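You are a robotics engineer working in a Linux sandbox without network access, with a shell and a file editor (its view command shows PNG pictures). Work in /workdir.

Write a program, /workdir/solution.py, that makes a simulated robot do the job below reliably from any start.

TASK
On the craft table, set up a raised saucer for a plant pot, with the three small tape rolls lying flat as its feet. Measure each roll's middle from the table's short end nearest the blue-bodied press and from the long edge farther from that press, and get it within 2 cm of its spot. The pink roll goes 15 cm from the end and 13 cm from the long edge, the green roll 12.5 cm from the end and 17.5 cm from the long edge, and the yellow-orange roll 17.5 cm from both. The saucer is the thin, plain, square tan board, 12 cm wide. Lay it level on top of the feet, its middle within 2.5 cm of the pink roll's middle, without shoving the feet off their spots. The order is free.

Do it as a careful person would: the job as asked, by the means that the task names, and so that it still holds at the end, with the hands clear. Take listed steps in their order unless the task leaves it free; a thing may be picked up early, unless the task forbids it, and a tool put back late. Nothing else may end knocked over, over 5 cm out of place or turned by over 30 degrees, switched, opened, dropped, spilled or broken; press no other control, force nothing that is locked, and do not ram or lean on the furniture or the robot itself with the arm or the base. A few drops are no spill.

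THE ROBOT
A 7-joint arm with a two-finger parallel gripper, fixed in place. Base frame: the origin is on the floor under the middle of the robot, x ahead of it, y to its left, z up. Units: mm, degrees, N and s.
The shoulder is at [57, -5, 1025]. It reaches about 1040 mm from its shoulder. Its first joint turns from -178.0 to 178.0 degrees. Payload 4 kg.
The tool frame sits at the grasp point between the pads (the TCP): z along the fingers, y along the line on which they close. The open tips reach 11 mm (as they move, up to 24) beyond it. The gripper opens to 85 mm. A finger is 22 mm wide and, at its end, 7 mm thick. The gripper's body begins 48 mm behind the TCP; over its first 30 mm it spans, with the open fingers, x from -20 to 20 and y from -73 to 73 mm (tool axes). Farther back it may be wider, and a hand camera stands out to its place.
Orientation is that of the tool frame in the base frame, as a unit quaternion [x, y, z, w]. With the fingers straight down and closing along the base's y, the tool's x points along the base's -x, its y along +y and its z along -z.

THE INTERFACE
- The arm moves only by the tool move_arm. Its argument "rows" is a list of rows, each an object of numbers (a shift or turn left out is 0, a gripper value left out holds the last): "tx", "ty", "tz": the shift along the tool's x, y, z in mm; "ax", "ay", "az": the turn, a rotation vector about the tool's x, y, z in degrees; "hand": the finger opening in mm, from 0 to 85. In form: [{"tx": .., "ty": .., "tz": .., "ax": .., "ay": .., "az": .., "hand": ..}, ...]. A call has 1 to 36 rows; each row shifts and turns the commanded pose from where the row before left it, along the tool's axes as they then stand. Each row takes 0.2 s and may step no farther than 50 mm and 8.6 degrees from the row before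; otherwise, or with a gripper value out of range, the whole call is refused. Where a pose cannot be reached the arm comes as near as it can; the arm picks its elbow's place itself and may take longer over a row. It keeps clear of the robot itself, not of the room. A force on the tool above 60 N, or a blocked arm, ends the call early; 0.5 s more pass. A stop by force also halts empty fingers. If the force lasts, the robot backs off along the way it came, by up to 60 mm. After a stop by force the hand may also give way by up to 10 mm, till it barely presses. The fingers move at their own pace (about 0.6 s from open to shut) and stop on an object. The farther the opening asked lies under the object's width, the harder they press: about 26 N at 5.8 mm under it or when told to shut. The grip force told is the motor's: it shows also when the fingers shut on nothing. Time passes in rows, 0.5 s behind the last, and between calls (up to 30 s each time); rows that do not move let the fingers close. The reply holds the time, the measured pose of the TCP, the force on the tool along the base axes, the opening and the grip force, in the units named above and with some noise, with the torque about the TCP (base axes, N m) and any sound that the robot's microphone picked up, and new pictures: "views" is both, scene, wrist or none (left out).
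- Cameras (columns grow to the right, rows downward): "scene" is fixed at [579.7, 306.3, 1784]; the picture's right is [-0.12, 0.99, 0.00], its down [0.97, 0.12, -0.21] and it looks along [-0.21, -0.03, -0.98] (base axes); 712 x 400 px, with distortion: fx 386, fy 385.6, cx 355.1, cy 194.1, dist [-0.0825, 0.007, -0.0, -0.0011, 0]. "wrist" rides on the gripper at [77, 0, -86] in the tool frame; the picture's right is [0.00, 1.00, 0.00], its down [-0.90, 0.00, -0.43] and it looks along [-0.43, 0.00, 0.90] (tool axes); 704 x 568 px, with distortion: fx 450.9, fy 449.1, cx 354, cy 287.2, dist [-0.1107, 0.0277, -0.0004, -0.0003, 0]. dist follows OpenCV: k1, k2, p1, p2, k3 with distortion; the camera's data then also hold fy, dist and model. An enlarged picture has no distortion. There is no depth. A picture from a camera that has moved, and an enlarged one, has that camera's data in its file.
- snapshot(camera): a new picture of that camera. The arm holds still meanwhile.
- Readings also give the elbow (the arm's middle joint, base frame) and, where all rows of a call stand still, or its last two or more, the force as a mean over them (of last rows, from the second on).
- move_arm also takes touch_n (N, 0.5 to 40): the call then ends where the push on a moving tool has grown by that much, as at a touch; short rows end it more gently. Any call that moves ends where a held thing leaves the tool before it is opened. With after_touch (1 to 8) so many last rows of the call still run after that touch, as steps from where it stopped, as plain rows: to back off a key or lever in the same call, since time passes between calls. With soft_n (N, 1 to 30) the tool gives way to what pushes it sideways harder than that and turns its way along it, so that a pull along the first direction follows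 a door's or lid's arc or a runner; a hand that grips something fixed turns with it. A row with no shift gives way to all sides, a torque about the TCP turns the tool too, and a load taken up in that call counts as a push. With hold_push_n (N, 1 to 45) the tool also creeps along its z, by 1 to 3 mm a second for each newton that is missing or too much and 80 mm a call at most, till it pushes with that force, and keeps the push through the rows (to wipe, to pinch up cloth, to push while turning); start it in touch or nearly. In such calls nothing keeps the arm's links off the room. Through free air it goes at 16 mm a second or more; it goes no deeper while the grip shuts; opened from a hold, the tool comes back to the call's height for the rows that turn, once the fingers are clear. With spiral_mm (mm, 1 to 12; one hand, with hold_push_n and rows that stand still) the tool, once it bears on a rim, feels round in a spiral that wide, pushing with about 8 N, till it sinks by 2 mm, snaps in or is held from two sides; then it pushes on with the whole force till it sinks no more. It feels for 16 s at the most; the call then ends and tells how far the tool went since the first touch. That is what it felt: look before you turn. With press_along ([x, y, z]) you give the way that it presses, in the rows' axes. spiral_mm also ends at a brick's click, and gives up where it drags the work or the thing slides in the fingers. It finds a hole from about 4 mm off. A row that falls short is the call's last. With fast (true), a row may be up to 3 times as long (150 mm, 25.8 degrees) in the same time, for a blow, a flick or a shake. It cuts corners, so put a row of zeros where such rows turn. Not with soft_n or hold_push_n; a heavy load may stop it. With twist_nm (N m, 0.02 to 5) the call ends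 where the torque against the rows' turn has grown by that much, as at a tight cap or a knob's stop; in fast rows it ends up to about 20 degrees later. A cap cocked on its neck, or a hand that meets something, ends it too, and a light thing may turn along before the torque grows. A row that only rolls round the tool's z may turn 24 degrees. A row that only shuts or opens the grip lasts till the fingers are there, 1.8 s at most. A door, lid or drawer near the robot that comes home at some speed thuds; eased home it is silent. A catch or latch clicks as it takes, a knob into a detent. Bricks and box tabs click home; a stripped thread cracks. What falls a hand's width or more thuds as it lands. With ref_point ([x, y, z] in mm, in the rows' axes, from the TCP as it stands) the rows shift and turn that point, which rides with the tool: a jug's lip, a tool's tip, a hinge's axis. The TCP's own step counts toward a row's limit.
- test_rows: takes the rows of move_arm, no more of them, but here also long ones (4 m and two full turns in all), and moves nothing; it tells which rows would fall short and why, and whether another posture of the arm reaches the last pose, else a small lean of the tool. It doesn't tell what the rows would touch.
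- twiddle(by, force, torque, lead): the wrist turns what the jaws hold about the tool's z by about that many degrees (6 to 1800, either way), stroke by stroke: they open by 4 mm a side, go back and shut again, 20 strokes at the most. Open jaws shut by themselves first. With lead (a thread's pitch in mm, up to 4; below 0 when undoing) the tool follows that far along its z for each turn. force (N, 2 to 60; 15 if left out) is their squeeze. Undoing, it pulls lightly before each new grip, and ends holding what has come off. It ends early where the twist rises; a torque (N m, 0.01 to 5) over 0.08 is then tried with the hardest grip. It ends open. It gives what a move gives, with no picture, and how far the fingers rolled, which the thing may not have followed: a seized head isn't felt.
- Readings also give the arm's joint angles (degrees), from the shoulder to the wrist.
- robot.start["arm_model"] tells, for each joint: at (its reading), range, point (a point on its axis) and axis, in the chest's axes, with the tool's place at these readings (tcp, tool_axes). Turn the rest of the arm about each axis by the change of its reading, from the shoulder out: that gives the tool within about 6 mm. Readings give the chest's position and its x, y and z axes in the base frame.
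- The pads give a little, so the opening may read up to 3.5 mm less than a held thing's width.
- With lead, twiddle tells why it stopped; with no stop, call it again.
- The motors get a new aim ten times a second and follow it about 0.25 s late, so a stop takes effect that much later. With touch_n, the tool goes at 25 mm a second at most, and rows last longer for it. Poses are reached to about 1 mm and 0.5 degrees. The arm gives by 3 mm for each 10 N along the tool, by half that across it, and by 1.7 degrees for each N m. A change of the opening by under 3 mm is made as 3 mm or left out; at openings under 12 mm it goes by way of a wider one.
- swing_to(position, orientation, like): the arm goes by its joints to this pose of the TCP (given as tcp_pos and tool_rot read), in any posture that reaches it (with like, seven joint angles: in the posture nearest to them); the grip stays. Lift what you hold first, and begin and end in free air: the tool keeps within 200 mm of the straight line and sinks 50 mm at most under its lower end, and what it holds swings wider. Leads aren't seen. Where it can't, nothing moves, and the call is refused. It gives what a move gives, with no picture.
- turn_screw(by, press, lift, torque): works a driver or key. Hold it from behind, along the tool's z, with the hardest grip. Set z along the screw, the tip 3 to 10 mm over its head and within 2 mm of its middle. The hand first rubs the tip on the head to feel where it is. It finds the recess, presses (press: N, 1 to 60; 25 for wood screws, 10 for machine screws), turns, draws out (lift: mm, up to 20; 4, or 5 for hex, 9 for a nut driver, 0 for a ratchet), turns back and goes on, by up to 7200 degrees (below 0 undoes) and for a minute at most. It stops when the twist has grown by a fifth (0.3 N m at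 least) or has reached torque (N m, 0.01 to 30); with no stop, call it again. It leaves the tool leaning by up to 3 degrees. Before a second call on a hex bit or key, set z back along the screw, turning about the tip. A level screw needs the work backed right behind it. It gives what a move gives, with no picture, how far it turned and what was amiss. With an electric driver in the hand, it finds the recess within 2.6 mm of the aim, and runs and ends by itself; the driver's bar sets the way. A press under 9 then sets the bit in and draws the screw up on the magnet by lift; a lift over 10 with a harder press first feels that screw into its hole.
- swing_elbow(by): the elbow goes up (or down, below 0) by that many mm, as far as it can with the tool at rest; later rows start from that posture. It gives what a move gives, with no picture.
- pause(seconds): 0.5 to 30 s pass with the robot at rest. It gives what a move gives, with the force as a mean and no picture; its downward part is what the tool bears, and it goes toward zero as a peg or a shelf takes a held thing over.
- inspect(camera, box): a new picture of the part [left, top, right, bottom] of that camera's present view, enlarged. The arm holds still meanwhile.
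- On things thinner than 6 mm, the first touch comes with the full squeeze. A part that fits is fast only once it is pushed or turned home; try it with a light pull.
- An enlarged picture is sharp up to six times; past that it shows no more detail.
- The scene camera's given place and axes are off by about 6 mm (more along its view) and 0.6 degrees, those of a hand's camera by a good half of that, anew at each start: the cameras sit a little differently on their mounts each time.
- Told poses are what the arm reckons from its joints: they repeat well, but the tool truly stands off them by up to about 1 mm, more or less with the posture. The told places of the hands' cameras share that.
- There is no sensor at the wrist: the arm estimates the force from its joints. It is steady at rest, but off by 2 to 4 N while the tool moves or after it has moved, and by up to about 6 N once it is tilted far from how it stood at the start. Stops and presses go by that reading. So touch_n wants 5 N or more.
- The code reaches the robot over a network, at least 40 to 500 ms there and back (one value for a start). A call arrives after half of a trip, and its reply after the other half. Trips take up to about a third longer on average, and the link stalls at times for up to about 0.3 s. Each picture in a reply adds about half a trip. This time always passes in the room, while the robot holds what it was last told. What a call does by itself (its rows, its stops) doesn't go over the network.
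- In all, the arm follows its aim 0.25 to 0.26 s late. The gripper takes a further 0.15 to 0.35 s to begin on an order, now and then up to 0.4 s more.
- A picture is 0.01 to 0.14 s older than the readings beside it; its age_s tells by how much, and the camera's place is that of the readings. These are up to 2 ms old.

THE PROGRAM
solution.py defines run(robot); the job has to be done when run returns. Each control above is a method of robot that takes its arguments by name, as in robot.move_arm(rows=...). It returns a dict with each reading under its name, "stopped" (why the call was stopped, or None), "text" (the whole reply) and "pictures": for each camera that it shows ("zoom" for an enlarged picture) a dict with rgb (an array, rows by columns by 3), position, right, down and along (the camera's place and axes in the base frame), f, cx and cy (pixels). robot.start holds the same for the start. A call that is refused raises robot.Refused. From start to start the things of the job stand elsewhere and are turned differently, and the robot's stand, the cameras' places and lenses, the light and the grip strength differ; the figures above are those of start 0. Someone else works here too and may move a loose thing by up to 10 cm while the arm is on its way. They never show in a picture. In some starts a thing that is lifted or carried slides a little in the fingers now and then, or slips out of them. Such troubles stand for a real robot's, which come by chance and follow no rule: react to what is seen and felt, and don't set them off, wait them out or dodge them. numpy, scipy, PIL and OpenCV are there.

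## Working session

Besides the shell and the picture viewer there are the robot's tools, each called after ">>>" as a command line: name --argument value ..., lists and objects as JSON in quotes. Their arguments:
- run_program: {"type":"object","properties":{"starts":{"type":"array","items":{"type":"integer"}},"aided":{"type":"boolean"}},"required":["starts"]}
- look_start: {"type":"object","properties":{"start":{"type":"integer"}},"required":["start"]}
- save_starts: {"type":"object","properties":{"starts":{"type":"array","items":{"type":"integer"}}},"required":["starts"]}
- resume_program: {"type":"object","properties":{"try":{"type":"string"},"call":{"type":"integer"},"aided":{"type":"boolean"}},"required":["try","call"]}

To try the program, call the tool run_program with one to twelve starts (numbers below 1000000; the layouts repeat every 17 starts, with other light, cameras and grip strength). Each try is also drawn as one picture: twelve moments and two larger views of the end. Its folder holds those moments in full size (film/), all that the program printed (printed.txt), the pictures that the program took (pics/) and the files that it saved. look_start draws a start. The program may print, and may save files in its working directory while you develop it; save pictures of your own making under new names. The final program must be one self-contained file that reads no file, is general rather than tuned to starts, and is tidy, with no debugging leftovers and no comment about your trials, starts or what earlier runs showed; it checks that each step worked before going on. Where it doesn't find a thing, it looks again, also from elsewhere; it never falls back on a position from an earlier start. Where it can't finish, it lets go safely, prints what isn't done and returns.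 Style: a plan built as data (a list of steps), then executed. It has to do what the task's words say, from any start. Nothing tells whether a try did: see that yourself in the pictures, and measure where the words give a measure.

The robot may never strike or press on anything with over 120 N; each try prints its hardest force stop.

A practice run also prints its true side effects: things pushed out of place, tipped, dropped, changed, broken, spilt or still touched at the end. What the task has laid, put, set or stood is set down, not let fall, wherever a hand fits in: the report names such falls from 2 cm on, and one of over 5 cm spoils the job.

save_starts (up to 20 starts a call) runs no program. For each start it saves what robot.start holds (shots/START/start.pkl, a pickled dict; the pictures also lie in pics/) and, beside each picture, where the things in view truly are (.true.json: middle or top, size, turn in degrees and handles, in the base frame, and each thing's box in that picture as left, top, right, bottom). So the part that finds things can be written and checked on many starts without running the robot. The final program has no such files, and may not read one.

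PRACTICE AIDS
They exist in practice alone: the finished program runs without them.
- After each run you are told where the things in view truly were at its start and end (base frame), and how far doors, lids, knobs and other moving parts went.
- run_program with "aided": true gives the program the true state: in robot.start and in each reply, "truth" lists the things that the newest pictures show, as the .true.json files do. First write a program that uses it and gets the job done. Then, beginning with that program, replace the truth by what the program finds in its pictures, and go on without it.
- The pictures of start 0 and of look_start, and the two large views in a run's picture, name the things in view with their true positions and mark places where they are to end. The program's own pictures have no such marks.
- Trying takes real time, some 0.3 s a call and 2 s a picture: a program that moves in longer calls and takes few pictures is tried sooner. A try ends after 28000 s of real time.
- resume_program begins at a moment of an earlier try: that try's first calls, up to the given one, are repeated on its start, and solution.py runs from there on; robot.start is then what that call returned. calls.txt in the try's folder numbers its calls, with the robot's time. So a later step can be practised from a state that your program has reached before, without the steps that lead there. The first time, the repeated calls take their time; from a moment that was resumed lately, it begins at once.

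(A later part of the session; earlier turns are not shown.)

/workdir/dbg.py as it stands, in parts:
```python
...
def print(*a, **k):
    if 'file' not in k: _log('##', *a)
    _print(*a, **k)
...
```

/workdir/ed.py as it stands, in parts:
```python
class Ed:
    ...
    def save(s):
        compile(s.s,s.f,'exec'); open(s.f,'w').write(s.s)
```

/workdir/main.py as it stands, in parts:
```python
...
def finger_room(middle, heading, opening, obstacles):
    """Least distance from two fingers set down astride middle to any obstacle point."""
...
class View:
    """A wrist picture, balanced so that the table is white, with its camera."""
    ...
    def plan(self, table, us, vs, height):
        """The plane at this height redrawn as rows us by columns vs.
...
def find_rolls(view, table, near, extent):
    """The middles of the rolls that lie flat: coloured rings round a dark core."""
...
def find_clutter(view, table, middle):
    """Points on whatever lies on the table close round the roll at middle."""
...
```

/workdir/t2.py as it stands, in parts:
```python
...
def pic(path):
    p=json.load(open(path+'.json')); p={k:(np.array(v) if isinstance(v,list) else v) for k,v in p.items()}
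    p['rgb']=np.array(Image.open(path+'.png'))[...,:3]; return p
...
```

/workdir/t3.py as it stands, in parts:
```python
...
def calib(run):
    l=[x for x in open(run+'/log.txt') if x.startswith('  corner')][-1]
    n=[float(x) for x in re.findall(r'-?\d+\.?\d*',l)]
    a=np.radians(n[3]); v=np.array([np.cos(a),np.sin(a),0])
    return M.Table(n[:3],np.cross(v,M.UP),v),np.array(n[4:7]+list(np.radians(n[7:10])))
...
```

```bash
cd /workdir && sed -n 520,1100p main.py; cat dbg.py inj.py; cat ed.py
```

```text
    def board_on_feet(self):
        return (self.board_level() and not self.board_flat()
                and all(self.off_spot(name) < COVERED_FOOT_TOLERANCE for name in SPOTS)
                and distance(self.board.middle, self.rolls["pink"]) < SAUCER_TOLERANCE)

    def off_spot(self, name):
        return distance(self.rolls[name], SPOTS[name]) if name in self.rolls else np.inf

    def spots_clear(self):
        return self.board_on_feet() or (
            self.board_flat() and distance(self.board.middle, SAUCER_SPOT) > 3 * BOARD_HALF)

    def foot_set(self, name):
        return self.board_on_feet() or self.off_spot(name) <= FOOT_TOLERANCE

    def board_at_edge(self):
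        if not self.board_flat():
            return self.board_on_feet()
        aside, inward = self.board.middle - self.pinch_place
        turn = np.radians(abs(self.board.turn))
        tips = (self.board.middle[1] - (BOARD_HALF - PINCH_DEPTH) * np.cos(turn)
                + FINGER_HALF_WIDTH * np.sin(turn))
        return abs(aside) < 30 and inward > -8 and tips < -4 and abs(self.board.turn) < 10

    # Looking.

    def view(self):
        return View(self.arm.picture(), self.mount, self.arm.opening)

    def go_above(self, position, rotation, hand=None):
        """Bring the empty hand, fingers down and elbow up, to a pose clear of the table."""
        joints = self.arm.reading["joint angles"]
        if max(abs(joints[2]), abs(joints[4])) > 60 or abs(joints[6]) > 130:
            headroom = max(0.0, SAFE_HEIGHT + 60 - self.table.local(position)[2])
            self.arm.swing(position + headroom * UP, rotation, HAND_DOWN_JOINTS)
        self.arm.move(position, rotation, hand=hand)

    def aim_camera(self, target, rotation, reach):
        """Look at a base point from this far, in the picture's part clear of the fingers."""
        ray = self.arm.camera_along - 0.23 * self.arm.camera_down
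        position = target - rotation @ (self.arm.camera_place + reach * ray / np.linalg.norm(ray))
        self.go_above(position, rotation, hand=85)
        return self.view()

    def look_at(self, place, reach=300.0):
        """Look down on a place, and note the rolls and the board that show."""
        away = place - self.shoulder
        lean = np.clip((np.linalg.norm(away) - 480 + max(0.0, reach - 300) / 2) / 9, 0, 42)
        rotation = self.table.from_above(np.clip(heading_of(away), -60, 60), lean)
        view = self.aim_camera(self.table.at(place), rotation, reach)
        rolls = find_rolls(view, self.table, place, 0.7 * reach)
        board = find_board(view, self.table, place, 0.7 * reach)
        self.rolls.update(rolls)
        self.board = board or self.board
        return view, self.note(rolls, board)

    def note(self, rolls, board):
        seen = {**rolls, "board": board.middle} if board else rolls
        self.hints.update(seen)
        return seen

    def locate(self, name):
        """Find a thing anew, from farther and elsewhere if need be, and look at it closely."""
        self.rolls.pop(name, None)
        guess = self.hints.get(name)
        strip = [(np.array([u, v]), 450.0) for v in (150.0, 300.0)
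                 for u in self.shoulder[0] + np.array([0.0, 280.0, -230.0, 500.0])]
        places = strip if guess is None else [(guess, 300.0), (guess, 450.0)] + strip
        for place, reach in places:
            try:
                view, seen = self.look_at(place, reach)
                if name in seen and (reach > 300 or distance(seen[name], place) > 45):
                    view, seen = self.look_at(seen[name])
            except Setback as setback:
                print(f"  no view from there: {setback}")
                continue
            if name in seen:
                return view
        raise Setback(f"the {name} {'roll ' * (name in SPOTS)}is not to be seen")

    def find_the_board(self):
        self.board = None
        self.locate("board")

    # Measuring the table.

    def survey_view(self, aside, lean):
        """A wide view of the strip along the near edge, from over the table."""
        rotation = self.table.from_above(0, 25 + lean)
        eye = self.table.at((self.shoulder[0] + aside, 35 + 3 * lean), 490)
        self.go_above(eye - rotation @ self.arm.camera_place, rotation, hand=85)
        return self.view()

    def find_edge(self):
        """Take a first frame from the table's edge that faces the robot."""
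        self.table = find_near_edge(self.view())
        away = self.arm.position - self.arm.shoulder
        room = Table(self.arm.shoulder * [1, 1, 0], [1, 0, 0], [0, 1, 0])
        for turn in (0, -35, 35, -70, 70):
            if self.table is None:
                heading = heading_of(away) + turn
                rotation = room.from_above(heading, 25)
                self.arm.swing(room.at(380 * compass(heading), USUAL_TABLE_HEIGHT + 400), rotation,
                               HAND_DOWN_JOINTS)
                self.table = find_near_edge(self.view())
        if self.table is None:
            raise Setback("the table is not to be seen")

    def find_corner(self):
        """Move the frame to the end nearest the press. Returns the wide views taken."""
        press = None
        for aside in (0.0, 250.0, -200.0):
            if press is None:
                press = find_press(self.survey_view(aside, 32), self.table)
        if press is None:
            raise Setback("the blue press is not to be seen")
        if press[1] < 400:
            raise Setback("the long edge farther from the press is out of reach")
        views, top, floor = [], np.zeros(0), np.zeros(0)
        for aside in (300.0, -200.0, 480.0, -320.0):
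            views.append(self.survey_view(aside, 0))
            top, floor = map(np.append, (top, floor), table_spans(views[-1], self.table))
            if len(views) < 2 or not len(top):
                continue
            side = 1 if press[0] - top.min() < top.max() - press[0] else -1
            end = top.min() if side > 0 else top.max()
            if np.sum((side * (end - floor) > 0) & (np.abs(end - floor) < 60)) >= 6:
                along, across, _ = self.table.axes.T
                self.table = Table(self.table.at((end, 0.0)), side * along, across)
                return views
        raise Setback("the table's end is not to be seen")

    def measure_table(self):
        """Find the corner; views from several sides also show how the camera sits."""
        self.find_edge()
        views = self.find_corner()
        self.table, self.mount = fit_corner(views, self.table, self.mount, 40, 10.0)
        for heading, lean, place in CORNER_VIEWS:
            rotation = self.table.from_above(heading, lean)
            views.append(self.aim_camera(self.table.at(place), rotation, 210))
        self.table, self.mount = fit_corner(views, self.table, self.mount, 25, 30.0)
        for view in views[:-len(CORNER_VIEWS)]:
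            view.eye, view.axes = view.camera(self.mount)
            near = self.table.local(view.eye)[:2] + [0, 100]
            self.note(find_rolls(view, self.table, near, 400), find_board(view, self.table, near, 400))
        self.touch_table()
        self.table, self.mount = fit_corner(views, self.table, self.mount, 15, 0.1)
        self.measured = True

    def touch_table(self):
        """Feel the table's height with shut fingers, on a free place near the spots."""
        self.look_at(SAUCER_SPOT)
        place = self.free_place(SAUCER_SPOT, self.rolls.values())
        self.go_above(self.table.at(place, SAFE_HEIGHT), self.table.from_above(0), hand=0)
        self.arm.move(self.table.at(place, tip_reach(0) + 20), speed=100)
        if not 5 < self.arm.feel(self.table.at(place, tip_reach(0) - 10), speed=7, force=6) < 15:
            raise Setback("the table's top is not where it was seen")
        self.table.origin[2] = self.arm.position[2] - tip_reach(0)
        self.arm.move(self.table.at(place, SAFE_HEIGHT))

    # The feet.

    def free_place(self, near, taken):
        """The place on the near strip closest to near that is well away from those taken."""
        places = [np.array([u, v]) for u in np.arange(90.0, 520.0, 20.0) for v in np.arange(70.0, 200.0, 20.0)]
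        return min(places, key=lambda place: distance(place, near)
                   + 1000 * sum(distance(place, other) < 85 for other in taken))

    def outlines(self, but):
        """Points round the board and all rolls but one."""
        circle = np.array([compass(a) for a in range(0, 360, 10)])
        points = [self.hints[name] + ROLL_RADIUS * circle for name in SPOTS
                  if name != but and name in self.hints]
        if self.board:
            square = np.array([compass(a + self.board.turn) for a in range(0, 360, 10)])
            points.append(self.board.middle + square * BOARD_HALF / np.abs(circle).max(1, keepdims=True))
        return np.reshape(points, (-1, 2))

    def best_grip(self, place, opening, obstacles, near_heading, leans=(0, 12, 22, 30, 38)):
        """The heading and lean within reach that leave the fingers most room."""
        options = []
        for lean in leans:
            for heading in np.arange(-88.0, 89.0, 8.0):
                if self.arm.reaches(self.table.at(place, 60), self.table.from_above(heading, lean)):
                    room = min(finger_room(place, heading, opening, obstacles), 10.0)
                    options.append((room - lean / 6 - abs(heading - near_heading) / 60, heading, lean))
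        if not options:
            raise Setback("the place is out of reach")
        return max(options)[1:]

    def way_round(self, start, goal, obstacles):
        """Waypoints of a short way on which a carried roll passes over bare table."""
        def cost(way):
            points = np.vstack([np.linspace(a, b, 20) for a, b in zip([start] + way, way)])
            length = sum(distance(a, b) for a, b in zip([start] + way, way))
            gap = np.linalg.norm(points[:, None] - obstacles, axis=2).min(1, initial=np.inf)
            risk = np.maximum(ROLL_RADIUS + 15 - gap, 0) + np.maximum(50 - points[:, 1], 0)
            return length * (1 + risk.mean() / 2) + 20 * len(way)

        us = np.arange(max(60.0, min(start[0], goal[0]) - 60), max(start[0], goal[0]) + 61, 30.0)
        vs = np.arange(60.0, max(start[1], goal[1]) + 61, 30.0)
        return min([[goal]] + [[np.array([u, v]), goal] for u in us for v in vs], key=cost)

    def set_foot(self, name):
        """Put a roll on its spot; another roll that lies in the way goes aside first."""
        goal = SPOTS[name]
        for other, middle in self.rolls.items():
            if other != name and distance(middle, goal) < 2 * ROLL_RADIUS + 12 and not self.foot_set(other):
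                taken = [*SPOTS.values(), *(m for n, m in self.rolls.items() if n != other)]
                name, goal = other, self.free_place(middle, taken)
                break
        view = self.locate(name)
        if distance(self.rolls[name], goal) > FOOT_TOLERANCE:
            self.move_roll(name, goal, find_clutter(view, self.table, self.rolls[name]))
            self.locate(name)

    def move_roll(self, name, goal, clutter):
        arm, table, start = self.arm, self.table, self.rolls.pop(name)
        wide, snug = 2 * ROLL_RADIUS + 18, 2 * ROLL_RADIUS + 10
        others = self.outlines(but=name)
        heading, lean = self.best_grip(start, wide, np.vstack([clutter, others]), 0)
        end_heading, _ = self.best_grip(goal, snug, others, heading, (lean,))
        low = tip_depth(2 * ROLL_RADIUS, lean) + 2.5
        high = low + ROLL_HEIGHT + 6
        behind = (low - ROLL_HEIGHT / 2) * np.tan(np.radians(lean))

        def pose(place, height, heading):
            return table.at(place - behind * compass(heading), height), table.from_above(heading, lean)

        self.go_above(*pose(start, high + 35, heading), hand=wide)
        arm.move(*pose(start, high, heading), speed=100)
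        seen = find_rolls(self.view(), table, start, 120).get(name)
        if seen is None or distance(seen, start) > 6:
            raise Setback(f"the {name} roll is no longer under the hand")
        if arm.feel(pose(seen, low, heading)[0], speed=25) > 5:
            raise Setback("a finger met something beside the roll")
        arm.grip(2 * ROLL_RADIUS - 14)
        if abs(arm.opening - 2 * ROLL_RADIUS) > 4:
            raise Setback(f"the fingers missed the {name} roll")

        way = self.way_round(start, goal, others)
        trail = [pose(seen, high, heading)]
        trail += [pose(place, high, end_heading if place is goal else (heading + end_heading) / 2) for place in way]
        arm.holding = True
        try:
            self.carry(trail, pose(seen, low, heading)[0], least=2 * ROLL_RADIUS - 4, speed=120)
            if arm.feel(pose(goal, low, end_heading)[0], speed=20) > ROLL_HEIGHT - 4:
                self.carry(trail[::-1], None, least=2 * ROLL_RADIUS - 4, speed=120)
                arm.feel(pose(seen, low, heading)[0], speed=20)
                raise Setback("the roll met something over its spot")
        finally:
            arm.holding = False
            self.hints[name] = table.local(arm.position)[:2] + behind * compass(end_heading)
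            arm.grip(snug)
        self.withdraw()

    def carry(self, trail, taken_at, least, speed):
        """Take what is held along the poses; if the way is barred, put it back."""
        for done, pose in enumerate(trail):
            try:
                self.arm.move(*pose, speed=speed, turn_speed=25)
            except Setback:
                if self.arm.opening >= least and taken_at is not None:
                    for passed in trail[:done][::-1]:
                        self.arm.move(*passed, speed=speed, turn_speed=25)
                    self.arm.feel(taken_at, speed=20)
                raise
            if self.arm.opening < least:
                raise Setback("the held thing is gone")

    def withdraw(self):
        """Take the empty hand back from under whatever it may be, then up."""
        arm = self.arm
        if not self.table or self.table.local(arm.position)[2] > SAFE_HEIGHT - 5:
            return
        height = SAFE_HEIGHT
        if abs(arm.rotation[2, 1]) > 0.5:
            ahead = arm.rotation[:, 2] * [1, 1, 0]
            arm.move(arm.position - 35 * ahead / np.linalg.norm(ahead), speed=30)
            height += 50
        place = self.table.local(arm.position)[:2]
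        arm.move(self.table.at(place, height), speed=120)

    # The board.

    def drag_board(self, grip, heading, way, turn):
        """Press two fingertips on the board at grip and take that point along the way."""
        arm, table, board, flat = self.arm, self.table, self.board, self.board_flat()
        opening = 60.0
        heading, lean = self.best_grip(grip, opening, [], heading)
        angle = np.radians(lean)
        behind = tip_reach(opening) * np.sin(angle) - FINGER_HALF_WIDTH * np.cos(angle) * (lean > 0)
        low = BOARD_THICKNESS + tip_depth(opening, lean)

        def pose(place, height, heading):
            return table.at(place - behind * compass(heading), height), table.from_above(heading, lean)

        self.board = None
        self.go_above(*pose(grip, low + 70, heading), hand=opening)
        arm.move(*pose(grip, low + ROLL_HEIGHT + (5 if flat else 15), heading), speed=100)
        if not arm.feel(pose(grip, low - 10, heading)[0], speed=12, force=6):
            raise Setback("the fingers did not meet the board")
        if flat and not board_in_place(self.view(), table, board):
            raise Setback("the board is no longer under the hand")
        lengths = np.cumsum([distance(a, b) for a, b in zip([grip] + way, way)])
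        for place, length in zip(way, lengths):
            height = table.local(arm.position)[2]
            poses = arm.line(*pose(place, height, heading + turn * length / lengths[-1]), 45, 15)
            stopped = arm.follow(poses, hold_push_n=8, press_along=(-UP @ arm.rotation).tolist())
            self.hints["board"] = board.middle + place - grip
            if stopped:
                raise Setback(stopped)
        arm.follow(arm.line(arm.position + 15 * UP, arm.rotation, 40))
        self.withdraw()
        self.find_the_board()

    def slide_board_to_edge(self):
        """Slide the board, turning it square, till its near side juts over the edge."""
        self.find_the_board()
        if self.board_at_edge() or not self.board_flat():
            return
        inward, turn = 22.0, -self.board.turn
        grip = self.board.middle + inward * compass(self.board.turn)
        way = [self.pinch_place + [0, inward]]
        if distance(grip, way[0]) < 2 * abs(turn):
            way.insert(0, way[0] + [0, 50])
        self.drag_board(grip, -turn, way, turn)

    def clear_spots(self):
        """Draw a board that lies amiss on or near the feet back onto the bare table."""
        self.find_the_board()
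        if self.spots_clear():
            return
        outward = self.board.middle - FEET_MIDDLE + [40, 0]
        side = max(self.board.turn + np.arange(0, 360, 90), key=lambda a: outward @ compass(a))
        grip = self.board.middle + (BOARD_HALF - 15) * compass(side)
        goal = np.array([FEET_MIDDLE[0] + 5 * BOARD_HALF, SAUCER_SPOT[1]])
        self.drag_board(grip, side % 180 - 180 * (side % 180 > 90), [goal], 0.0)
        self.look_at(FEET_MIDDLE)

    def holding_pose(self, far_side, heading, slant, pitch, opening, depth):
        """The hand's pose with its lower pad this deep under the board's near side.

        far_side is the base point under the middle of the board's far side; the
        board rises from there at slant, and the hand is pitched by pitch.
        """
        near_side = far_side - 2 * BOARD_HALF * self.table.from_side(heading, slant)[:, 2]
        rotation = self.table.from_side(heading, pitch)
        return near_side + rotation @ [0, opening / 2, depth - tip_reach(opening)], rotation

    def lay_board(self):
        """Pinch the board at the edge, carry it low along the table and lay it on the feet."""
        arm, table = self.arm, self.table
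        self.rolls = {}
        self.look_at(FEET_MIDDLE)
        if not all(self.foot_set(name) for name in SPOTS):
            return
        self.find_the_board()
        if not self.board_at_edge():
            return
        middle, turn = self.board.middle, self.board.turn

        def held(middle, heading, lift, pitch):
            far_side = table.at(middle + BOARD_HALF * compass(heading), lift)
            return self.holding_pose(far_side, heading, pitch, pitch, BOARD_THICKNESS, PINCH_DEPTH)

        pinch, level = held(middle, turn, 0.5, 0)
        front = pinch - 45 * level[:, 2]
        arm.swing(front + 120 * UP, table.from_side(turn, CARRY_PITCH), HAND_LEVEL_JOINTS)
        arm.grip(30)
        seen = find_board(self.view(), table, middle, 200)
        self.board = None
        if seen is None or distance(seen.middle, middle) > 10:
            raise Setback("the board is no longer before the hand")
        arm.move(front, level, speed=120)
        arm.move(pinch, level, speed=50)
        arm.grip(0)
        if not 1.5 < arm.opening < 2 * BOARD_THICKNESS:
            arm.grip(30)
            raise Setback("the fingers missed the board")

        lift = ROLL_HEIGHT + 10
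        trail = [held(middle, turn, 8, 0),
                 held(middle + [0, 20], turn, lift, CARRY_PITCH),
                 held([middle[0] - 90, SAUCER_SPOT[1]], 35, lift, CARRY_PITCH),
                 held(SAUCER_SPOT, LAY_HEADING, lift, CARRY_PITCH)]
        arm.holding = True
        try:
            self.carry(trail, pinch, least=1.5, speed=100)
            self.release_board()
        finally:
            arm.holding = False
            self.hints["board"] = table.local(arm.position + 70 * arm.rotation[:, 2])[:2]
            arm.grip(20)
        self.withdraw()
        self.find_the_board()

    def release_board(self):
        """Rest the far side on the feet, open, and let the near side down on the lower finger."""
        arm, opening = self.arm, 20.0
        far_side = self.table.at(SAUCER_SPOT + BOARD_HALF * compass(LAY_HEADING), ROLL_HEIGHT + 0.5)
        pose = partial(self.holding_pose, far_side, LAY_HEADING)
        arm.move(*pose(CARRY_PITCH, CARRY_PITCH, BOARD_THICKNESS, PINCH_DEPTH), speed=20)
        arm.holding = False
        stopped = arm.follow([pose(CARRY_PITCH, CARRY_PITCH, opening, PINCH_DEPTH)], opening)
        stopped = stopped or arm.follow([
            pose(CARRY_PITCH * (1 - s), np.interp(s, (0, 0.75), (CARRY_PITCH, RELEASE_PITCH)),
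                 opening, np.interp(s, (0, 1), (PINCH_DEPTH, 10)))
            for s in np.arange(1, 13) / 12])
        if stopped:
            raise Setback(stopped)


def build_plan(job):
    """The steps in order; each knows by itself whether it holds."""
    return [
        Step("measure the table", lambda: job.measured, job.measure_table),
        Step("find the board", lambda: job.board is not None, job.find_the_board),
        Step("clear the spots", job.spots_clear, job.clear_spots),
        *(Step(f"set the {name} foot", partial(job.foot_set, name), partial(job.set_foot, name))
          for name in SPOTS),
        Step("slide the board over the edge", job.board_at_edge, job.slide_board_to_edge),
        Step("lay the board on the feet", job.board_on_feet, job.lay_board),
    ]


def run(robot):
    job = Job(robot)
    plan = build_plan(job)
    attempts = Counter()
    while True:
        step = next((step for step in plan if not step.done()), None)
        if step is None:
            print("The saucer lies level on its three feet.")
            return
        attempts[step.title] += 1
        if attempts[step.title] > MAX_ATTEMPTS:
            break
        print(step.title)
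        try:
            step.act()
        except (Setback, robot.Refused) as setback:
            print(f"  setback: {setback}")
            try:
                job.withdraw()
            except (Setback, robot.Refused) as second:
                print(f"  the hand cannot draw back: {second}")
    print("Not done:", "; ".join(step.title for step in plan if not step.done()))


# ---- development logging
np.set_printoptions(precision=1, suppress=True, linewidth=220)
_LOG = open('log.txt', 'w')
def _log(*a):
    print(*a, file=_LOG); _LOG.flush()
_print = print
def print(*a, **k):
    if 'file' not in k: _log('##', *a)
    _print(*a, **k)
_J = []
def _state(tag, arm, extra=''):
    L = arm.reading; j = _J[0]
    p = j.table.local(arm.position) if j.table else arm.position
    _log(tag, 't', L['t'], p, 'w', L['width'], 'F', np.array(L['wrist_force']), np.round(L['joint angles']).astype(int).tolist(), extra, (L['stopped'] or '')[:70])
_f = Arm.follow
def _follow(self, poses, hand=None, **o):
    r = _f(self, poses, hand, **o); _state('  mv', self, f"n={len(poses)} err={distance(self.position, poses[-1][0]):.1f} {list(o)[:1] or ''}"); return r
Arm.follow = _follow
_s = Arm.swing
def _swing(self, *a):
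    try: _s(self, *a)
    finally: _state('  swing', self)
Arm.swing = _swing
_i = Job.__init__
def _init(self, robot): _i(self, robot); _J.append(self)
Job.__init__ = _init
_l = Job.look_at
def _look(self, place, reach=300.0):
    v, seen = _l(self, place, reach)
    _log('  look', np.array(place), reach, {k: np.round(p, 1).tolist() for k, p in seen.items()}, (round(self.board.height, 1), round(self.board.turn, 1), np.degrees(self.board.slope)) if 'board' in seen else '')
    return v, seen
Job.look_at = _look
_fc = fit_corner
def fit_corner(*a):
    t, m = _fc(*a); _log('  corner', t.origin, round(np.degrees(np.arctan2(t.axes[1, 1], t.axes[0, 1])), 2), m[:3], np.degrees(m[3:]).round(2).tolist()); return t, m
_run = run
def run(robot):
    _run(robot)
    j = _J[0]
    _print('corner', j.table.origin, 'feet', {k: np.round(p, 1).tolist() for k, p in j.rolls.items()}, 'board', j.board and (j.board.middle, round(j.board.height, 1), np.degrees(j.board.slope)))

# ---- development fault injection: open the fingers once during the board's carry
_carry = Job.carry
_done = []
def _inj(self, trail, taken_at, least, speed):
    if least < 5 and not _done:
        _done.append(1)
        k = int(round(self.shoulder[0] / 50) * 7 + round(-self.shoulder[1] / 50) + abs(self.mount[0]) * 1000) % len(_DIST)
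        d = _DIST[k]
        _carry(self, trail[:-1], taken_at, least, speed)
        p, r = trail[-1]
        self.arm.move(p + self.table.axes[:, 0] * 150, r, speed=100); self.arm.picture()
        self.arm.move(p + self.table.axes[:, 0] * d, r, speed=100)
        self.arm.follow([(self.arm.position, r)], 9)
        self.arm.follow([(self.arm.position - 26 * r[:, 2], r), (self.arm.position - 26 * r[:, 2], r)])
        self.arm.follow([(self.arm.position, r)], 0)
        print('INJECTED drop at', d)
        raise Setback('injected')
    _carry(self, trail, taken_at, least, speed)
Job.carry = _inj
_DIST = [0, 15, 30, 45, 60, 80]
class Ed:
    def __init__(s,f='main.py'): s.f=f; s.s=open(f).read()
    def rep(s,a,b,n=1):
        assert s.s.count(a)==n,(s.s.count(a),a); s.s=s.s.replace(a,b)
    def block(s,start,end,new):
        i=s.s.index(start); j=s.s.index(end,i); s.s=s.s[:i]+new+s.s[j:]
    def save(s):
        compile(s.s,s.f,'exec'); open(s.f,'w').write(s.s)
```

```bash
cd /workdir && ls runs | tail -20; for s in 104 111 133; do echo == $s; grep -n -E "^##|look" runs/012_start$s/log.txt | sed -n '18,70p' | cut -c1-220; done
```

```text
010_start7
010_start8
011_start10
011_start11
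011_start12
011_start13
011_start14
011_start15
011_start16
011_start3
011_start8
011_start9
012_start104
012_start105
012_start106
012_start107
012_start108
012_start111
012_start133
012_start15
== 104
79:## slide the board over the edge
81:  look [807.1 171.5] 300.0 {'board': [807.4, 171.1]} (np.float64(0.8), np.float64(-11.8), array([0.1, 0.2]))
89:  look [802.3  27.5] 300.0 {'board': [805.8, 27.3]} (np.float64(1.0), np.float64(-0.5), array([ 0.8, -0.6]))
90:## lay the board on the feet
92:  look [150. 160.] 300.0 {'green': [125.0, 176.0], 'yellow': [175.0, 176.0], 'pink': [151.0, 131.0]} 
94:  look [805.8  27.3] 300.0 {'board': [805.8, 27.2]} (np.float64(1.2), np.float64(-0.5), array([ 0.6, -0.3]))
108:## INJECTED drop at 45
110:##   setback: injected
113:## find the board
116:  look [208.3 128. ] 300.0 {'green': [124.3, 176.0], 'yellow': [176.3, 175.0], 'board': [214.2, 119.9]} (np.float64(11.1), np.float64(-35.8), array([-7.6,  5.9]))
117:## clear the spots
119:  look [214.2 119.9] 300.0 {'green': [125.2, 175.9], 'yellow': [176.2, 174.9], 'board': [214.2, 119.7]} (np.float64(11.1), np.float64(-35.8), array([-7.5,  5.9]))
127:  look [413.5 162.3] 300.0 {'board': [411.4, 162.2]} (np.float64(10.5), np.float64(-35.6), array([-7.2,  5.4]))
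129:  look [150. 160.] 300.0 {'green': [124.0, 176.0], 'yellow': [179.0, 181.0]} 
130:## clear the spots
132:  look [411.4 162.2] 300.0 {'board': [411.8, 161.8]} (np.float64(10.5), np.float64(-35.6), array([-7.4,  5.5]))
140:  look [413.4 162.2] 300.0 {'board': [411.9, 162.8]} (np.float64(10.5), np.float64(-35.5), array([-7.2,  5.3]))
142:  look [150. 160.] 300.0 {'green': [125.0, 176.0], 'yellow': [179.0, 181.0]} 
143:## clear the spots
145:  look [411.9 162.8] 300.0 {'board': [412.0, 162.9]} (np.float64(10.3), np.float64(-35.5), array([-7.1,  5.4]))
153:  look [413.3 162.1] 300.0 {'board': [411.9, 163.3]} (np.float64(10.2), np.float64(-35.3), array([-7.3,  5.4]))
155:  look [150. 160.] 300.0 {'green': [125.0, 176.0], 'yellow': [179.0, 180.0]} 
156:## clear the spots
158:  look [411.9 163.3] 300.0 {'board': [411.9, 163.0]} (np.float64(10.5), np.float64(-35.3), array([-7.4,  5.4]))
166:  look [413.3 162. ] 300.0 {'board': [412.1, 163.6]} (np.float64(10.7), np.float64(-35.2), array([-7.3,  5.4]))
168:  look [150. 160.] 300.0 {'green': [125.0, 176.0], 'yellow': [179.0, 181.0]} 
169:## clear the spots
171:  look [412.1 163.6] 300.0 {'board': [412.0, 163.3]} (np.float64(10.5), np.float64(-35.2), array([-7.3,  5.4]))
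179:  look [413.2 162. ] 300.0 {'board': [412.1, 164.2]} (np.float64(10.8), np.float64(-35.3), array([-7.4,  5.3]))
181:  look [150. 160.] 300.0 {'green': [125.0, 176.0], 'yellow': [179.0, 180.0]} 
182:## clear the spots
184:  look [412.1 164.2] 300.0 {'board': [411.9, 164.0]} (np.float64(10.5), np.float64(-35.2), array([-7.3,  5.4]))
192:  look [413.2 162. ] 300.0 {'board': [411.7, 163.3]} (np.float64(10.6), np.float64(-34.9), array([-7.2,  5.2]))
194:  look [150. 160.] 300.0 {'green': [125.0, 176.0], 'yellow': [180.0, 181.0]} 
195:## clear the spots
197:  look [411.7 163.3] 300.0 {'board': [411.8, 163.5]} (np.float64(10.4), np.float64(-34.9), array([-7.2,  5.4]))
205:  look [413.1 161.8] 300.0 {'board': [411.3, 161.6]} (np.float64(10.1), np.float64(-34.5), array([-7.1,  5.1]))
207:  look [150. 160.] 300.0 {'green': [125.0, 176.0], 'yellow': [179.0, 180.0]} 
208:## clear the spots
210:  look [411.3 161.6] 300.0 {'board': [411.8, 161.9]} (np.float64(10.4), np.float64(-34.5), array([-7.1,  5.3]))
218:  look [412.9 161.5] 300.0 {'board': [412.1, 161.3]} (np.float64(10.2), np.float64(-34.3), array([-7.2,  5.1]))
220:  look [150. 160.] 300.0 {'green': [125.0, 176.0], 'yellow': [179.0, 181.0]} 
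221:## Not done: clear the spots; set the yellow foot; slide the board over the edge; lay the board on the feet
== 111
80:  look [150. 160.] 300.0 {'green': [126.0, 176.0], 'yellow': [174.0, 175.0], 'pink': [150.0, 131.0]} 
82:  look [707.5  29.3] 300.0 {'board': [707.6, 28.8]} (np.float64(1.5), np.float64(0.6), array([ 0.1, -0.2]))
96:## INJECTED drop at 45
98:##   setback: injected
101:## find the board
104:  look [207.  126.8] 300.0 {'green': [125.0, 175.8], 'board': [206.6, 128.8]} (np.float64(13.2), np.float64(-39.7), array([-7.7,  4.1]))
105:## clear the spots
107:  look [206.6 128.8] 300.0 {'green': [125.6, 175.8], 'board': [206.9, 128.8]} (np.float64(13.0), np.float64(-39.7), array([-7.7,  4.1]))
115:  look [415.4 164.8] 300.0 {'pink': [320.4, 162.8], 'board': [411.2, 167.1]} (np.float64(10.7), np.float64(-39.3), array([-5.3, -0.5]))
117:  look [150. 160.] 300.0 {'green': [126.0, 176.0], 'yellow': [177.0, 179.0], 'pink': [322.0, 163.0]} 
118:## clear the spots
120:  look [411.2 167.1] 300.0 {'pink': [321.2, 163.1], 'board': [411.7, 167.4]} (np.float64(10.7), np.float64(-39.3), array([-5.5, -0.7]))
128:  look [415.2 164.5] 300.0 {'pink': [321.2, 162.5], 'board': [414.3, 163.7]} (np.float64(10.5), np.float64(-39.4), array([-5.8,  2.5]))
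130:  look [150. 160.] 300.0 {'green': [125.0, 176.0], 'yellow': [177.0, 179.0], 'pink': [322.0, 163.0]} 
131:## clear the spots
133:  look [414.3 163.7] 300.0 {'pink': [321.3, 163.7], 'board': [414.6, 163.9]} (np.float64(10.4), np.float64(-39.4), array([-5.9,  2.6]))
141:  look [415.2 164.6] 300.0 {'pink': [321.2, 164.6], 'board': [414.4, 165.6]} (np.float64(10.4), np.float64(-39.0), array([-5.8,  2.5]))
143:  look [150. 160.] 300.0 {'green': [126.0, 176.0], 'yellow': [177.0, 179.0], 'pink': [322.0, 164.0]} 
144:## clear the spots
146:  look [414.4 165.6] 300.0 {'pink': [321.4, 164.6], 'board': [414.6, 165.9]} (np.float64(10.3), np.float64(-39.0), array([-5.9,  2.6]))
154:  look [415.  164.3] 300.0 {'pink': [320.0, 164.3], 'board': [414.0, 165.3]} (np.float64(10.2), np.float64(-39.0), array([-5.8,  2.5]))
156:  look [150. 160.] 300.0 {'green': [126.0, 176.0], 'yellow': [177.0, 179.0], 'pink': [322.0, 164.0]} 
157:## clear the spots
159:  look [414.  165.3] 300.0 {'pink': [320.0, 164.3], 'board': [414.0, 165.1]} (np.float64(10.5), np.float64(-39.0), array([-5.8,  2.6]))
167:  look [415.  164.3] 300.0 {'pink': [320.0, 164.3], 'board': [415.1, 164.6]} (np.float64(10.3), np.float64(-38.9), array([-5.8,  2.5]))
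169:  look [150. 160.] 300.0 {'green': [125.0, 176.0], 'yellow': [177.0, 179.0], 'pink': [322.0, 164.0]} 
170:## clear the spots
172:  look [415.1 164.6] 300.0 {'pink': [321.1, 164.6], 'board': [415.3, 164.4]} (np.float64(10.4), np.float64(-38.9), array([-5.9,  2.5]))
180:  look [415.  164.3] 300.0 {'pink': [320.0, 164.3], 'board': [414.4, 163.6]} (np.float64(10.5), np.float64(-39.0), array([-5.8,  2.7]))
182:  look [150. 160.] 300.0 {'green': [126.0, 176.0], 'yellow': [177.0, 179.0], 'pink': [321.0, 164.0]} 
183:## clear the spots
185:  look [414.4 163.6] 300.0 {'pink': [320.4, 163.6], 'board': [414.4, 163.6]} (np.float64(10.2), np.float64(-39.0), array([-5.7,  2.6]))
193:  look [415.  164.3] 300.0 {'pink': [320.0, 164.3], 'board': [414.4, 164.5]} (np.float64(10.2), np.float64(-39.0), array([-5.9,  2.7]))
195:  look [150. 160.] 300.0 {'green': [126.0, 176.0], 'yellow': [177.0, 179.0], 'pink': [321.0, 165.0]} 
196:## clear the spots
198:  look [414.4 164.5] 300.0 {'pink': [319.4, 164.5], 'board': [414.5, 164.7]} (np.float64(10.3), np.float64(-39.0), array([-5.7,  2.6]))
206:  look [415.  164.3] 300.0 {'pink': [320.0, 164.3], 'board': [414.6, 164.6]} (np.float64(10.3), np.float64(-39.0), array([-5.7,  2.6]))
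208:  look [150. 160.] 300.0 {'green': [125.0, 176.0], 'yellow': [177.0, 179.0], 'pink': [321.0, 165.0]} 
209:## Not done: clear the spots; set the pink foot; slide the board over the edge; lay the board on the feet
== 133
79:  look [150. 160.] 300.0 {'green': [126.0, 176.0], 'yellow': [175.0, 176.0], 'pink': [151.0, 131.0]} 
81:  look [805.   30.2] 300.0 {'board': [805.0, 30.1]} (np.float64(1.5), np.float64(0.4), array([0.2, 0.3]))
95:## INJECTED drop at 30
97:##   setback: injected
100:## find the board
103:  look [191.3 127. ] 300.0 {'green': [127.3, 175.0], 'yellow': [175.3, 177.0], 'board': [207.4, 118.4]} (np.float64(12.7), np.float64(-40.3), array([-7.5,  6.8]))
104:## clear the spots
106:  look [207.4 118.4] 300.0 {'green': [127.4, 175.4], 'yellow': [175.4, 176.4], 'board': [207.5, 118.4]} (np.float64(12.8), np.float64(-40.3), array([-7.6,  7. ]))
114:  look [415.7 165.1] 300.0 {'board': [412.8, 169.1]} (np.float64(11.7), np.float64(-40.9), array([-6.5,  2.9]))
116:  look [150. 160.] 300.0 {'green': [128.0, 175.0], 'yellow': [179.0, 181.0]} 
117:## clear the spots
119:  look [412.8 169.1] 300.0 {'board': [413.2, 168.9]} (np.float64(11.6), np.float64(-40.9), array([-6.6,  3. ]))
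127:  look [416.  165.5] 300.0 {'board': [414.4, 168.2]} (np.float64(11.4), np.float64(-40.8), array([-6.7,  6.1]))
129:  look [150. 160.] 300.0 {'green': [128.0, 175.0], 'yellow': [179.0, 181.0]} 
130:## clear the spots
132:  look [414.4 168.2] 300.0 {'board': [414.6, 168.0]} (np.float64(11.5), np.float64(-40.8), array([-6.6,  6. ]))
140:  look [415.9 165.4] 300.0 {'board': [414.8, 167.6]} (np.float64(11.5), np.float64(-40.8), array([-6.6,  5.9]))
142:  look [150. 160.] 300.0 {'green': [127.0, 175.0], 'yellow': [178.0, 181.0]} 
143:## clear the spots
145:  look [414.8 167.6] 300.0 {'board': [414.9, 167.4]} (np.float64(11.2), np.float64(-40.8), array([-6.7,  5.9]))
153:  look [416.  165.4] 300.0 {'board': [415.9, 166.7]} (np.float64(11.1), np.float64(-40.7), array([-6.6,  5.9]))
155:  look [150. 160.] 300.0 {'green': [128.0, 175.0], 'yellow': [179.0, 181.0]} 
156:## clear the spots
158:  look [415.9 166.7] 300.0 {'board': [416.0, 166.7]} (np.float64(11.2), np.float64(-40.6), array([-6.4,  5.9]))
166:  look [415.9 165.3] 300.0 {'board': [415.8, 166.6]} (np.float64(11.0), np.float64(-40.7), array([-6.6,  5.8]))
168:  look [150. 160.] 300.0 {'green': [128.0, 175.0], 'yellow': [179.0, 181.0]} 
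169:## clear the spots
171:  look [415.8 166.6] 300.0 {'board': [415.7, 166.7]} (np.float64(11.2), np.float64(-40.7), array([-6.6,  5.9]))
179:  look [415.9 165.3] 300.0 {'board': [415.7, 165.0]} (np.float64(10.8), np.float64(-40.8), array([-6.5,  5.9]))
181:  look [150. 160.] 300.0 {'green': [127.0, 175.0], 'yellow': [178.0, 181.0]} 
182:## clear the spots
184:  look [415.7 165. ] 300.0 {'board': [415.9, 165.5]} (np.float64(11.0), np.float64(-40.8), array([-6.5,  5.9]))
192:  look [415.9 165.4] 300.0 {'board': [414.8, 167.5]} (np.float64(11.0), np.float64(-40.9), array([-6.5,  5.9]))
194:  look [150. 160.] 300.0 {'green': [128.0, 175.0], 'yellow': [179.0, 181.0]} 
195:## clear the spots
197:  look [414.8 167.5] 300.0 {'board': [414.7, 167.2]} (np.float64(10.9), np.float64(-40.9), array([-6.4,  5.7]))
205:  look [416.  165.5] 300.0 {'board': [413.9, 167.4]} (np.float64(10.9), np.float64(-41.0), array([-6.5,  5.7]))
207:  look [150. 160.] 300.0 {'green': [128.0, 175.0], 'yellow': [179.0, 181.0]} 
208:## Not done: clear the spots; set the yellow foot; slide the board over the edge; lay the board on the feet
```

```bash
cd /workdir && grep -n -E "^##|look" runs/012_start108/log.txt | sed -n '18,80p' | cut -c1-220; cat t2.py t3.py t5.py | head -120
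```

```text
80:  look [150. 160.] 300.0 {'green': [126.0, 177.0], 'yellow': [176.0, 177.0], 'pink': [151.0, 132.0]} 
82:  look [750.3  32. ] 300.0 {'board': [750.5, 31.6]} (np.float64(1.4), np.float64(-0.1), array([0.4, 0.2]))
96:## INJECTED drop at 0
98:##   setback: injected
101:## find the board
104:  look [161.8 128.1] 300.0 {'green': [129.8, 171.1], 'board': [184.3, 107.5]} (np.float64(13.8), np.float64(-34.8), array([-9.3,  6.2]))
105:## clear the spots
107:  look [184.3 107.5] 300.0 {'green': [130.3, 171.5], 'board': [184.6, 107.3]} (np.float64(13.7), np.float64(-34.7), array([-9.2,  6.1]))
115:  look [413.  161.6] 300.0 {'pink': [314.0, 174.6], 'board': [397.7, 151.8]} (np.float64(1.5), np.float64(-34.4), array([0., 0.]))
117:  look [150. 160.] 300.0 {'green': [129.0, 171.0], 'yellow': [179.0, 185.0], 'pink': [316.0, 174.0]} 
118:## set the green foot
120:  look [129. 171.] 300.0 {'green': [130.0, 171.0], 'yellow': [180.0, 185.0], 'pink': [316.0, 174.0]} 
124:##   setback: a finger met something beside the roll
126:## set the green foot
128:  look [130. 171.] 300.0 {'green': [130.0, 171.0], 'yellow': [180.0, 185.0], 'pink': [316.0, 174.0]} 
132:##   setback: a finger met something beside the roll
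134:## set the green foot
136:  look [130. 171.] 300.0 {'green': [130.0, 172.0], 'yellow': [180.0, 185.0], 'pink': [316.0, 174.0]} 
140:##   setback: a finger met something beside the roll
142:## set the green foot
144:  look [130. 172.] 300.0 {'green': [130.0, 171.0], 'yellow': [180.0, 186.0], 'pink': [316.0, 174.0]} 
148:##   setback: a finger met something beside the roll
150:## set the green foot
152:  look [130. 171.] 300.0 {'green': [130.0, 172.0], 'yellow': [180.0, 186.0], 'pink': [316.0, 174.0]} 
156:##   setback: a finger met something beside the roll
158:## set the green foot
160:  look [130. 172.] 300.0 {'green': [130.0, 171.0], 'yellow': [180.0, 187.0], 'pink': [316.0, 174.0]} 
164:##   setback: a finger met something beside the roll
166:## set the green foot
168:  look [130. 171.] 300.0 {'green': [130.0, 171.0], 'yellow': [179.0, 187.0], 'pink': [316.0, 174.0]} 
172:##   setback: a finger met something beside the roll
174:## Not done: set the green foot; set the yellow foot; set the pink foot; slide the board over the edge; lay the board on the feet
import sys,json,glob,time,numpy as np,cv2
from PIL import Image
import main as M, dev
np.set_printoptions(precision=1,suppress=True)
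def pic(path):
    p=json.load(open(path+'.json')); p={k:(np.array(v) if isinstance(v,list) else v) for k,v in p.items()}
    p['rgb']=np.array(Image.open(path+'.png'))[...,:3]; return p
def table(layout):
    c=np.array([*dev.CORNER[layout],760.])-15*dev.U0-15*dev.V0
    return M.Table(c,dev.U0,dev.V0)
if __name__=='__main__':
    T=table(0)
    for f in ['runs/008_start0/pics/001_wrist','runs/008_start0/pics/008_wrist']+sorted(x[:-4] for x in glob.glob('runs/003_start0/pics/*_wrist.png')):
        v=M.View(pic(f),np.zeros(6),85)
        c=T.local(M.meet_height(v.eye,v.rays([354,200]),760))[0,:2] if v.rays([354,200])[0,2]<-0.2 else None
        if c is None: continue
        t=time.time(); b=M.find_board(v,T,c,300)
        print(f,c,b and (b.middle,round(b.height,1),round(b.turn,1),np.degrees(b.slope)),round(time.time()-t,2))
    for t in dev.truth(0,'scene'):
        if 'board' in t['name'] or 'tan' in t['name']: print(t)
import sys,re,json,glob,time,os,numpy as np,cv2
from PIL import Image
import main as M
from t2 import pic
np.set_printoptions(precision=1,suppress=True,linewidth=200)
def calib(run):
    l=[x for x in open(run+'/log.txt') if x.startswith('  corner')][-1]
    n=[float(x) for x in re.findall(r'-?\d+\.?\d*',l)]
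    a=np.radians(n[3]); v=np.array([np.cos(a),np.sin(a),0])
    return M.Table(n[:3],np.cross(v,M.UP),v),np.array(n[4:7]+list(np.radians(n[7:10])))
def views(run):
    T,m=calib(run)
    for f in sorted(glob.glob(run+'/pics/*_wrist.png')):
        yield f,M.View(pic(f[:-4]),m,85 if abs(pic(f[:-4])['right'][2])<.5 else 30),T
def centre(v,T):
    r=v.rays([354,190] if abs(v.axes[2,0])<.5 else [150,240])
    return T.local(M.meet_height(v.eye,r,760))[0,:2]
if __name__=='__main__':
    for run,k in (('runs/010_start8','120'),('runs/010_start4','139')):
        T,m=calib(run); v=M.View(pic(f'{run}/pics/{k}_wrist'),m,30)
        near=centre(v,T); us,vs=(np.arange(c-200,c+200,.5) for c in near)
        im,clear=v.plan(T,us,vs,3.)
        mask=M.has_colour(M.hsv_of(im),'board')&clear
        Image.fromarray(np.hstack([np.clip(im*200,0,255),np.dstack([mask*255,clear*120,mask*255])]).astype('u1')).save(f'/tmp/{k}.png')
    a=np.vstack([np.array(Image.open(f'/tmp/{k}.png')) for k in ('120','139')]); Image.fromarray(a).resize((1200,1200)).save('/tmp/a.png')
from t3 import *
import main_v1 as M1
from multiprocessing import Pool
def do(run):
    out=[run]
    for f,v,T in views(run):
        if 'CHECK' in os.environ and not f.endswith(os.environ['CHECK']): continue
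        c=centre(v,T); t=time.time(); b=M.find_board(v,T,c,210); t=time.time()-t
        r=M.find_rolls(v,T,c,210); r1=M1.find_rolls(v,T,c,210); b1=M1.find_board(v,T,c,210)
        fb=lambda b:b and (b.middle.round(1).tolist(),round(float(b.height),1),round(float(b.turn),1),np.degrees(b.slope).round(1).tolist())
        if b or b1 or set(r)!=set(r1): out.append(f'  {f[-13:-10]} {fb(b)} {"" if bool(b)==bool(b1) else "OLD "+str(fb(b1))} {t:.2f} '+(f'ROLLS {list(r)} old {r1}' if set(r)!=set(r1) else ''))
    return '\n'.join(out)
if __name__=='__main__':
    with Pool(4) as p:
        for o in p.map(do,sys.argv[1:]): print(o)
```

```bash
cd /workdir && sed -n 116,134p runs/012_start108/log.txt | cut -c1-200; ls runs/012_start108/pics | tail -40 | tr '\n' ' '
```

```text
  mv t 200.4 [167.4 121.2 201.9] w 84.8 F [ 1.2 -0.1 -0.3] [63, 26, -11, 90, 7, 56, -6] n=7 err=0.9  
  look [150. 160.] 300.0 {'green': [129.0, 171.0], 'yellow': [179.0, 185.0], 'pink': [316.0, 174.0]} 
## set the green foot
  mv t 201.5 [152.2 126.7 199. ] w 84.8 F [ 0.   0.4 -0.9] [65, 26, -10, 90, 6, 53, -4] n=1 err=1.1  
  look [129. 171.] 300.0 {'green': [130.0, 171.0], 'yellow': [180.0, 185.0], 'pink': [316.0, 174.0]} 
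  mv t 203.3 [129.3 171.5  81.2] w 60.0 F [0.  0.6 0.4] [71, 47, -2, 75, 2, 59, -28] n=4 err=0.9  
  mv t 204.2 [130.4 171.1  46.7] w 60.0 F [0.3 0.1 0.1] [71, 49, -2, 77, 2, 54, -29] n=2 err=0.9  
  mv t 206.1 [129.2 170.2  34.1] w 60.0 F [-1.   0.8  1.9] [71, 50, -2, 77, 2, 53, -29] n=5 err=9.2 ['touch_n'] stopped in row 5: the force on the tool changed by as much as was aske
##   setback: a finger met something beside the roll
  mv t 207.4 [130.2 169.9 110.7] w 60.0 F [ 0.6  0.7 -0.6] [71, 44, -3, 74, 2, 62, -29] n=4 err=1.3  
## set the green foot
  mv t 208.8 [152.5 126.9 198.9] w 84.8 F [ 0.8  0.5 -1.1] [64, 26, -11, 90, 6, 53, -5] n=4 err=0.9  
  look [130. 171.] 300.0 {'green': [130.0, 171.0], 'yellow': [180.0, 185.0], 'pink': [316.0, 174.0]} 
  mv t 210.6 [129.4 171.1  81.1] w 60.0 F [0.3 0.4 0.6] [70, 46, -3, 75, 2, 58, -29] n=4 err=0.6  
  mv t 211.6 [130.5 170.7  45.4] w 60.0 F [-0.8  0.3  0.9] [70, 49, -3, 76, 3, 54, -29] n=2 err=0.7  
  mv t 213.4 [129.9 170.4  34.1] w 60.0 F [-0.1  0.1  1.5] [71, 50, -3, 77, 3, 53, -29] n=5 err=9.2 ['touch_n'] stopped in row 5: the force on the tool changed by as much as was aske
##   setback: a finger met something beside the roll
  mv t 214.8 [130.8 170.4 110. ] w 60.0 F [-0.1  0.2 -1.6] [70, 44, -3, 73, 3, 62, -29] n=4 err=0.9  
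## set the green foot
107_wrist.json 107_wrist.png 116_wrist.json 116_wrist.png 128_wrist.json 128_wrist.png 130_wrist.json 130_wrist.png 139_wrist.json 139_wrist.png 141_wrist.json 141_wrist.png 143_wrist.json 143_wrist.png 147_wrist.json 147_wrist.png 151_wrist.json 151_wrist.png 154_wrist.json 154_wrist.png 159_wrist.json 159_wrist.png 162_wrist.json 162_wrist.png 166_wrist.json 166_wrist.png 170_wrist.json 170_wrist.png 174_wrist.json 174_wrist.png 177_wrist.json 177_wrist.png 181_wrist.json 181_wrist.png 185_wrist.json 185_wrist.png 189_wrist.json 189_wrist.png 192_wrist.json 192_wrist.png 
```

```bash
cd /workdir && cat > t8.py <<'E'
from t3 import *
run='runs/012_start108'; T,m=calib(run)
v=M.View(pic(run+'/pics/143_wrist'),m,85)
r=M.find_rolls(v,T,np.array([130,171.]),210); print(r)
c=M.find_clutter(v,T,r['green'])
us,vs=(np.arange(x-70,x+70,.25) for x in r['green'])
im,cl=v.plan(T,us,vs,7.5); im=np.clip(im*200,0,255).astype('u1'); im2=im.copy()
for p in c: cv2.circle(im2,(int((p[1]-vs[0])*4),int((p[0]-us[0])*4)),1,(255,0,0),-1)
Image.fromarray(np.hstack([im,im2])).save('/tmp/a.png')
for h in np.arange(-88,89,8): print(h, round(M.finger_room(r['green'],h,60,c),1), end=' | ')
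E
python3 t8.py
```

```text
{'green': array([130., 171.]), 'yellow': array([180., 185.]), 'pink': array([316., 174.])}
-88 0.0 | -80 0.0 | -72 0.0 | -64 0.0 | -56 0.0 | -48 0.0 | -40 0.0 | -32 0.0 | -24 0.0 | -16 0.0 | -8 0.0 | 0 0.0 | 8 0.0 | 16 0.0 | 24 0.0 | 32 0.0 | 40 0.0 | 48 0.0 | 56 0.0 | 64 0.0 | 72 0.0 | 80 0.0 | 88 0.0 | 
```

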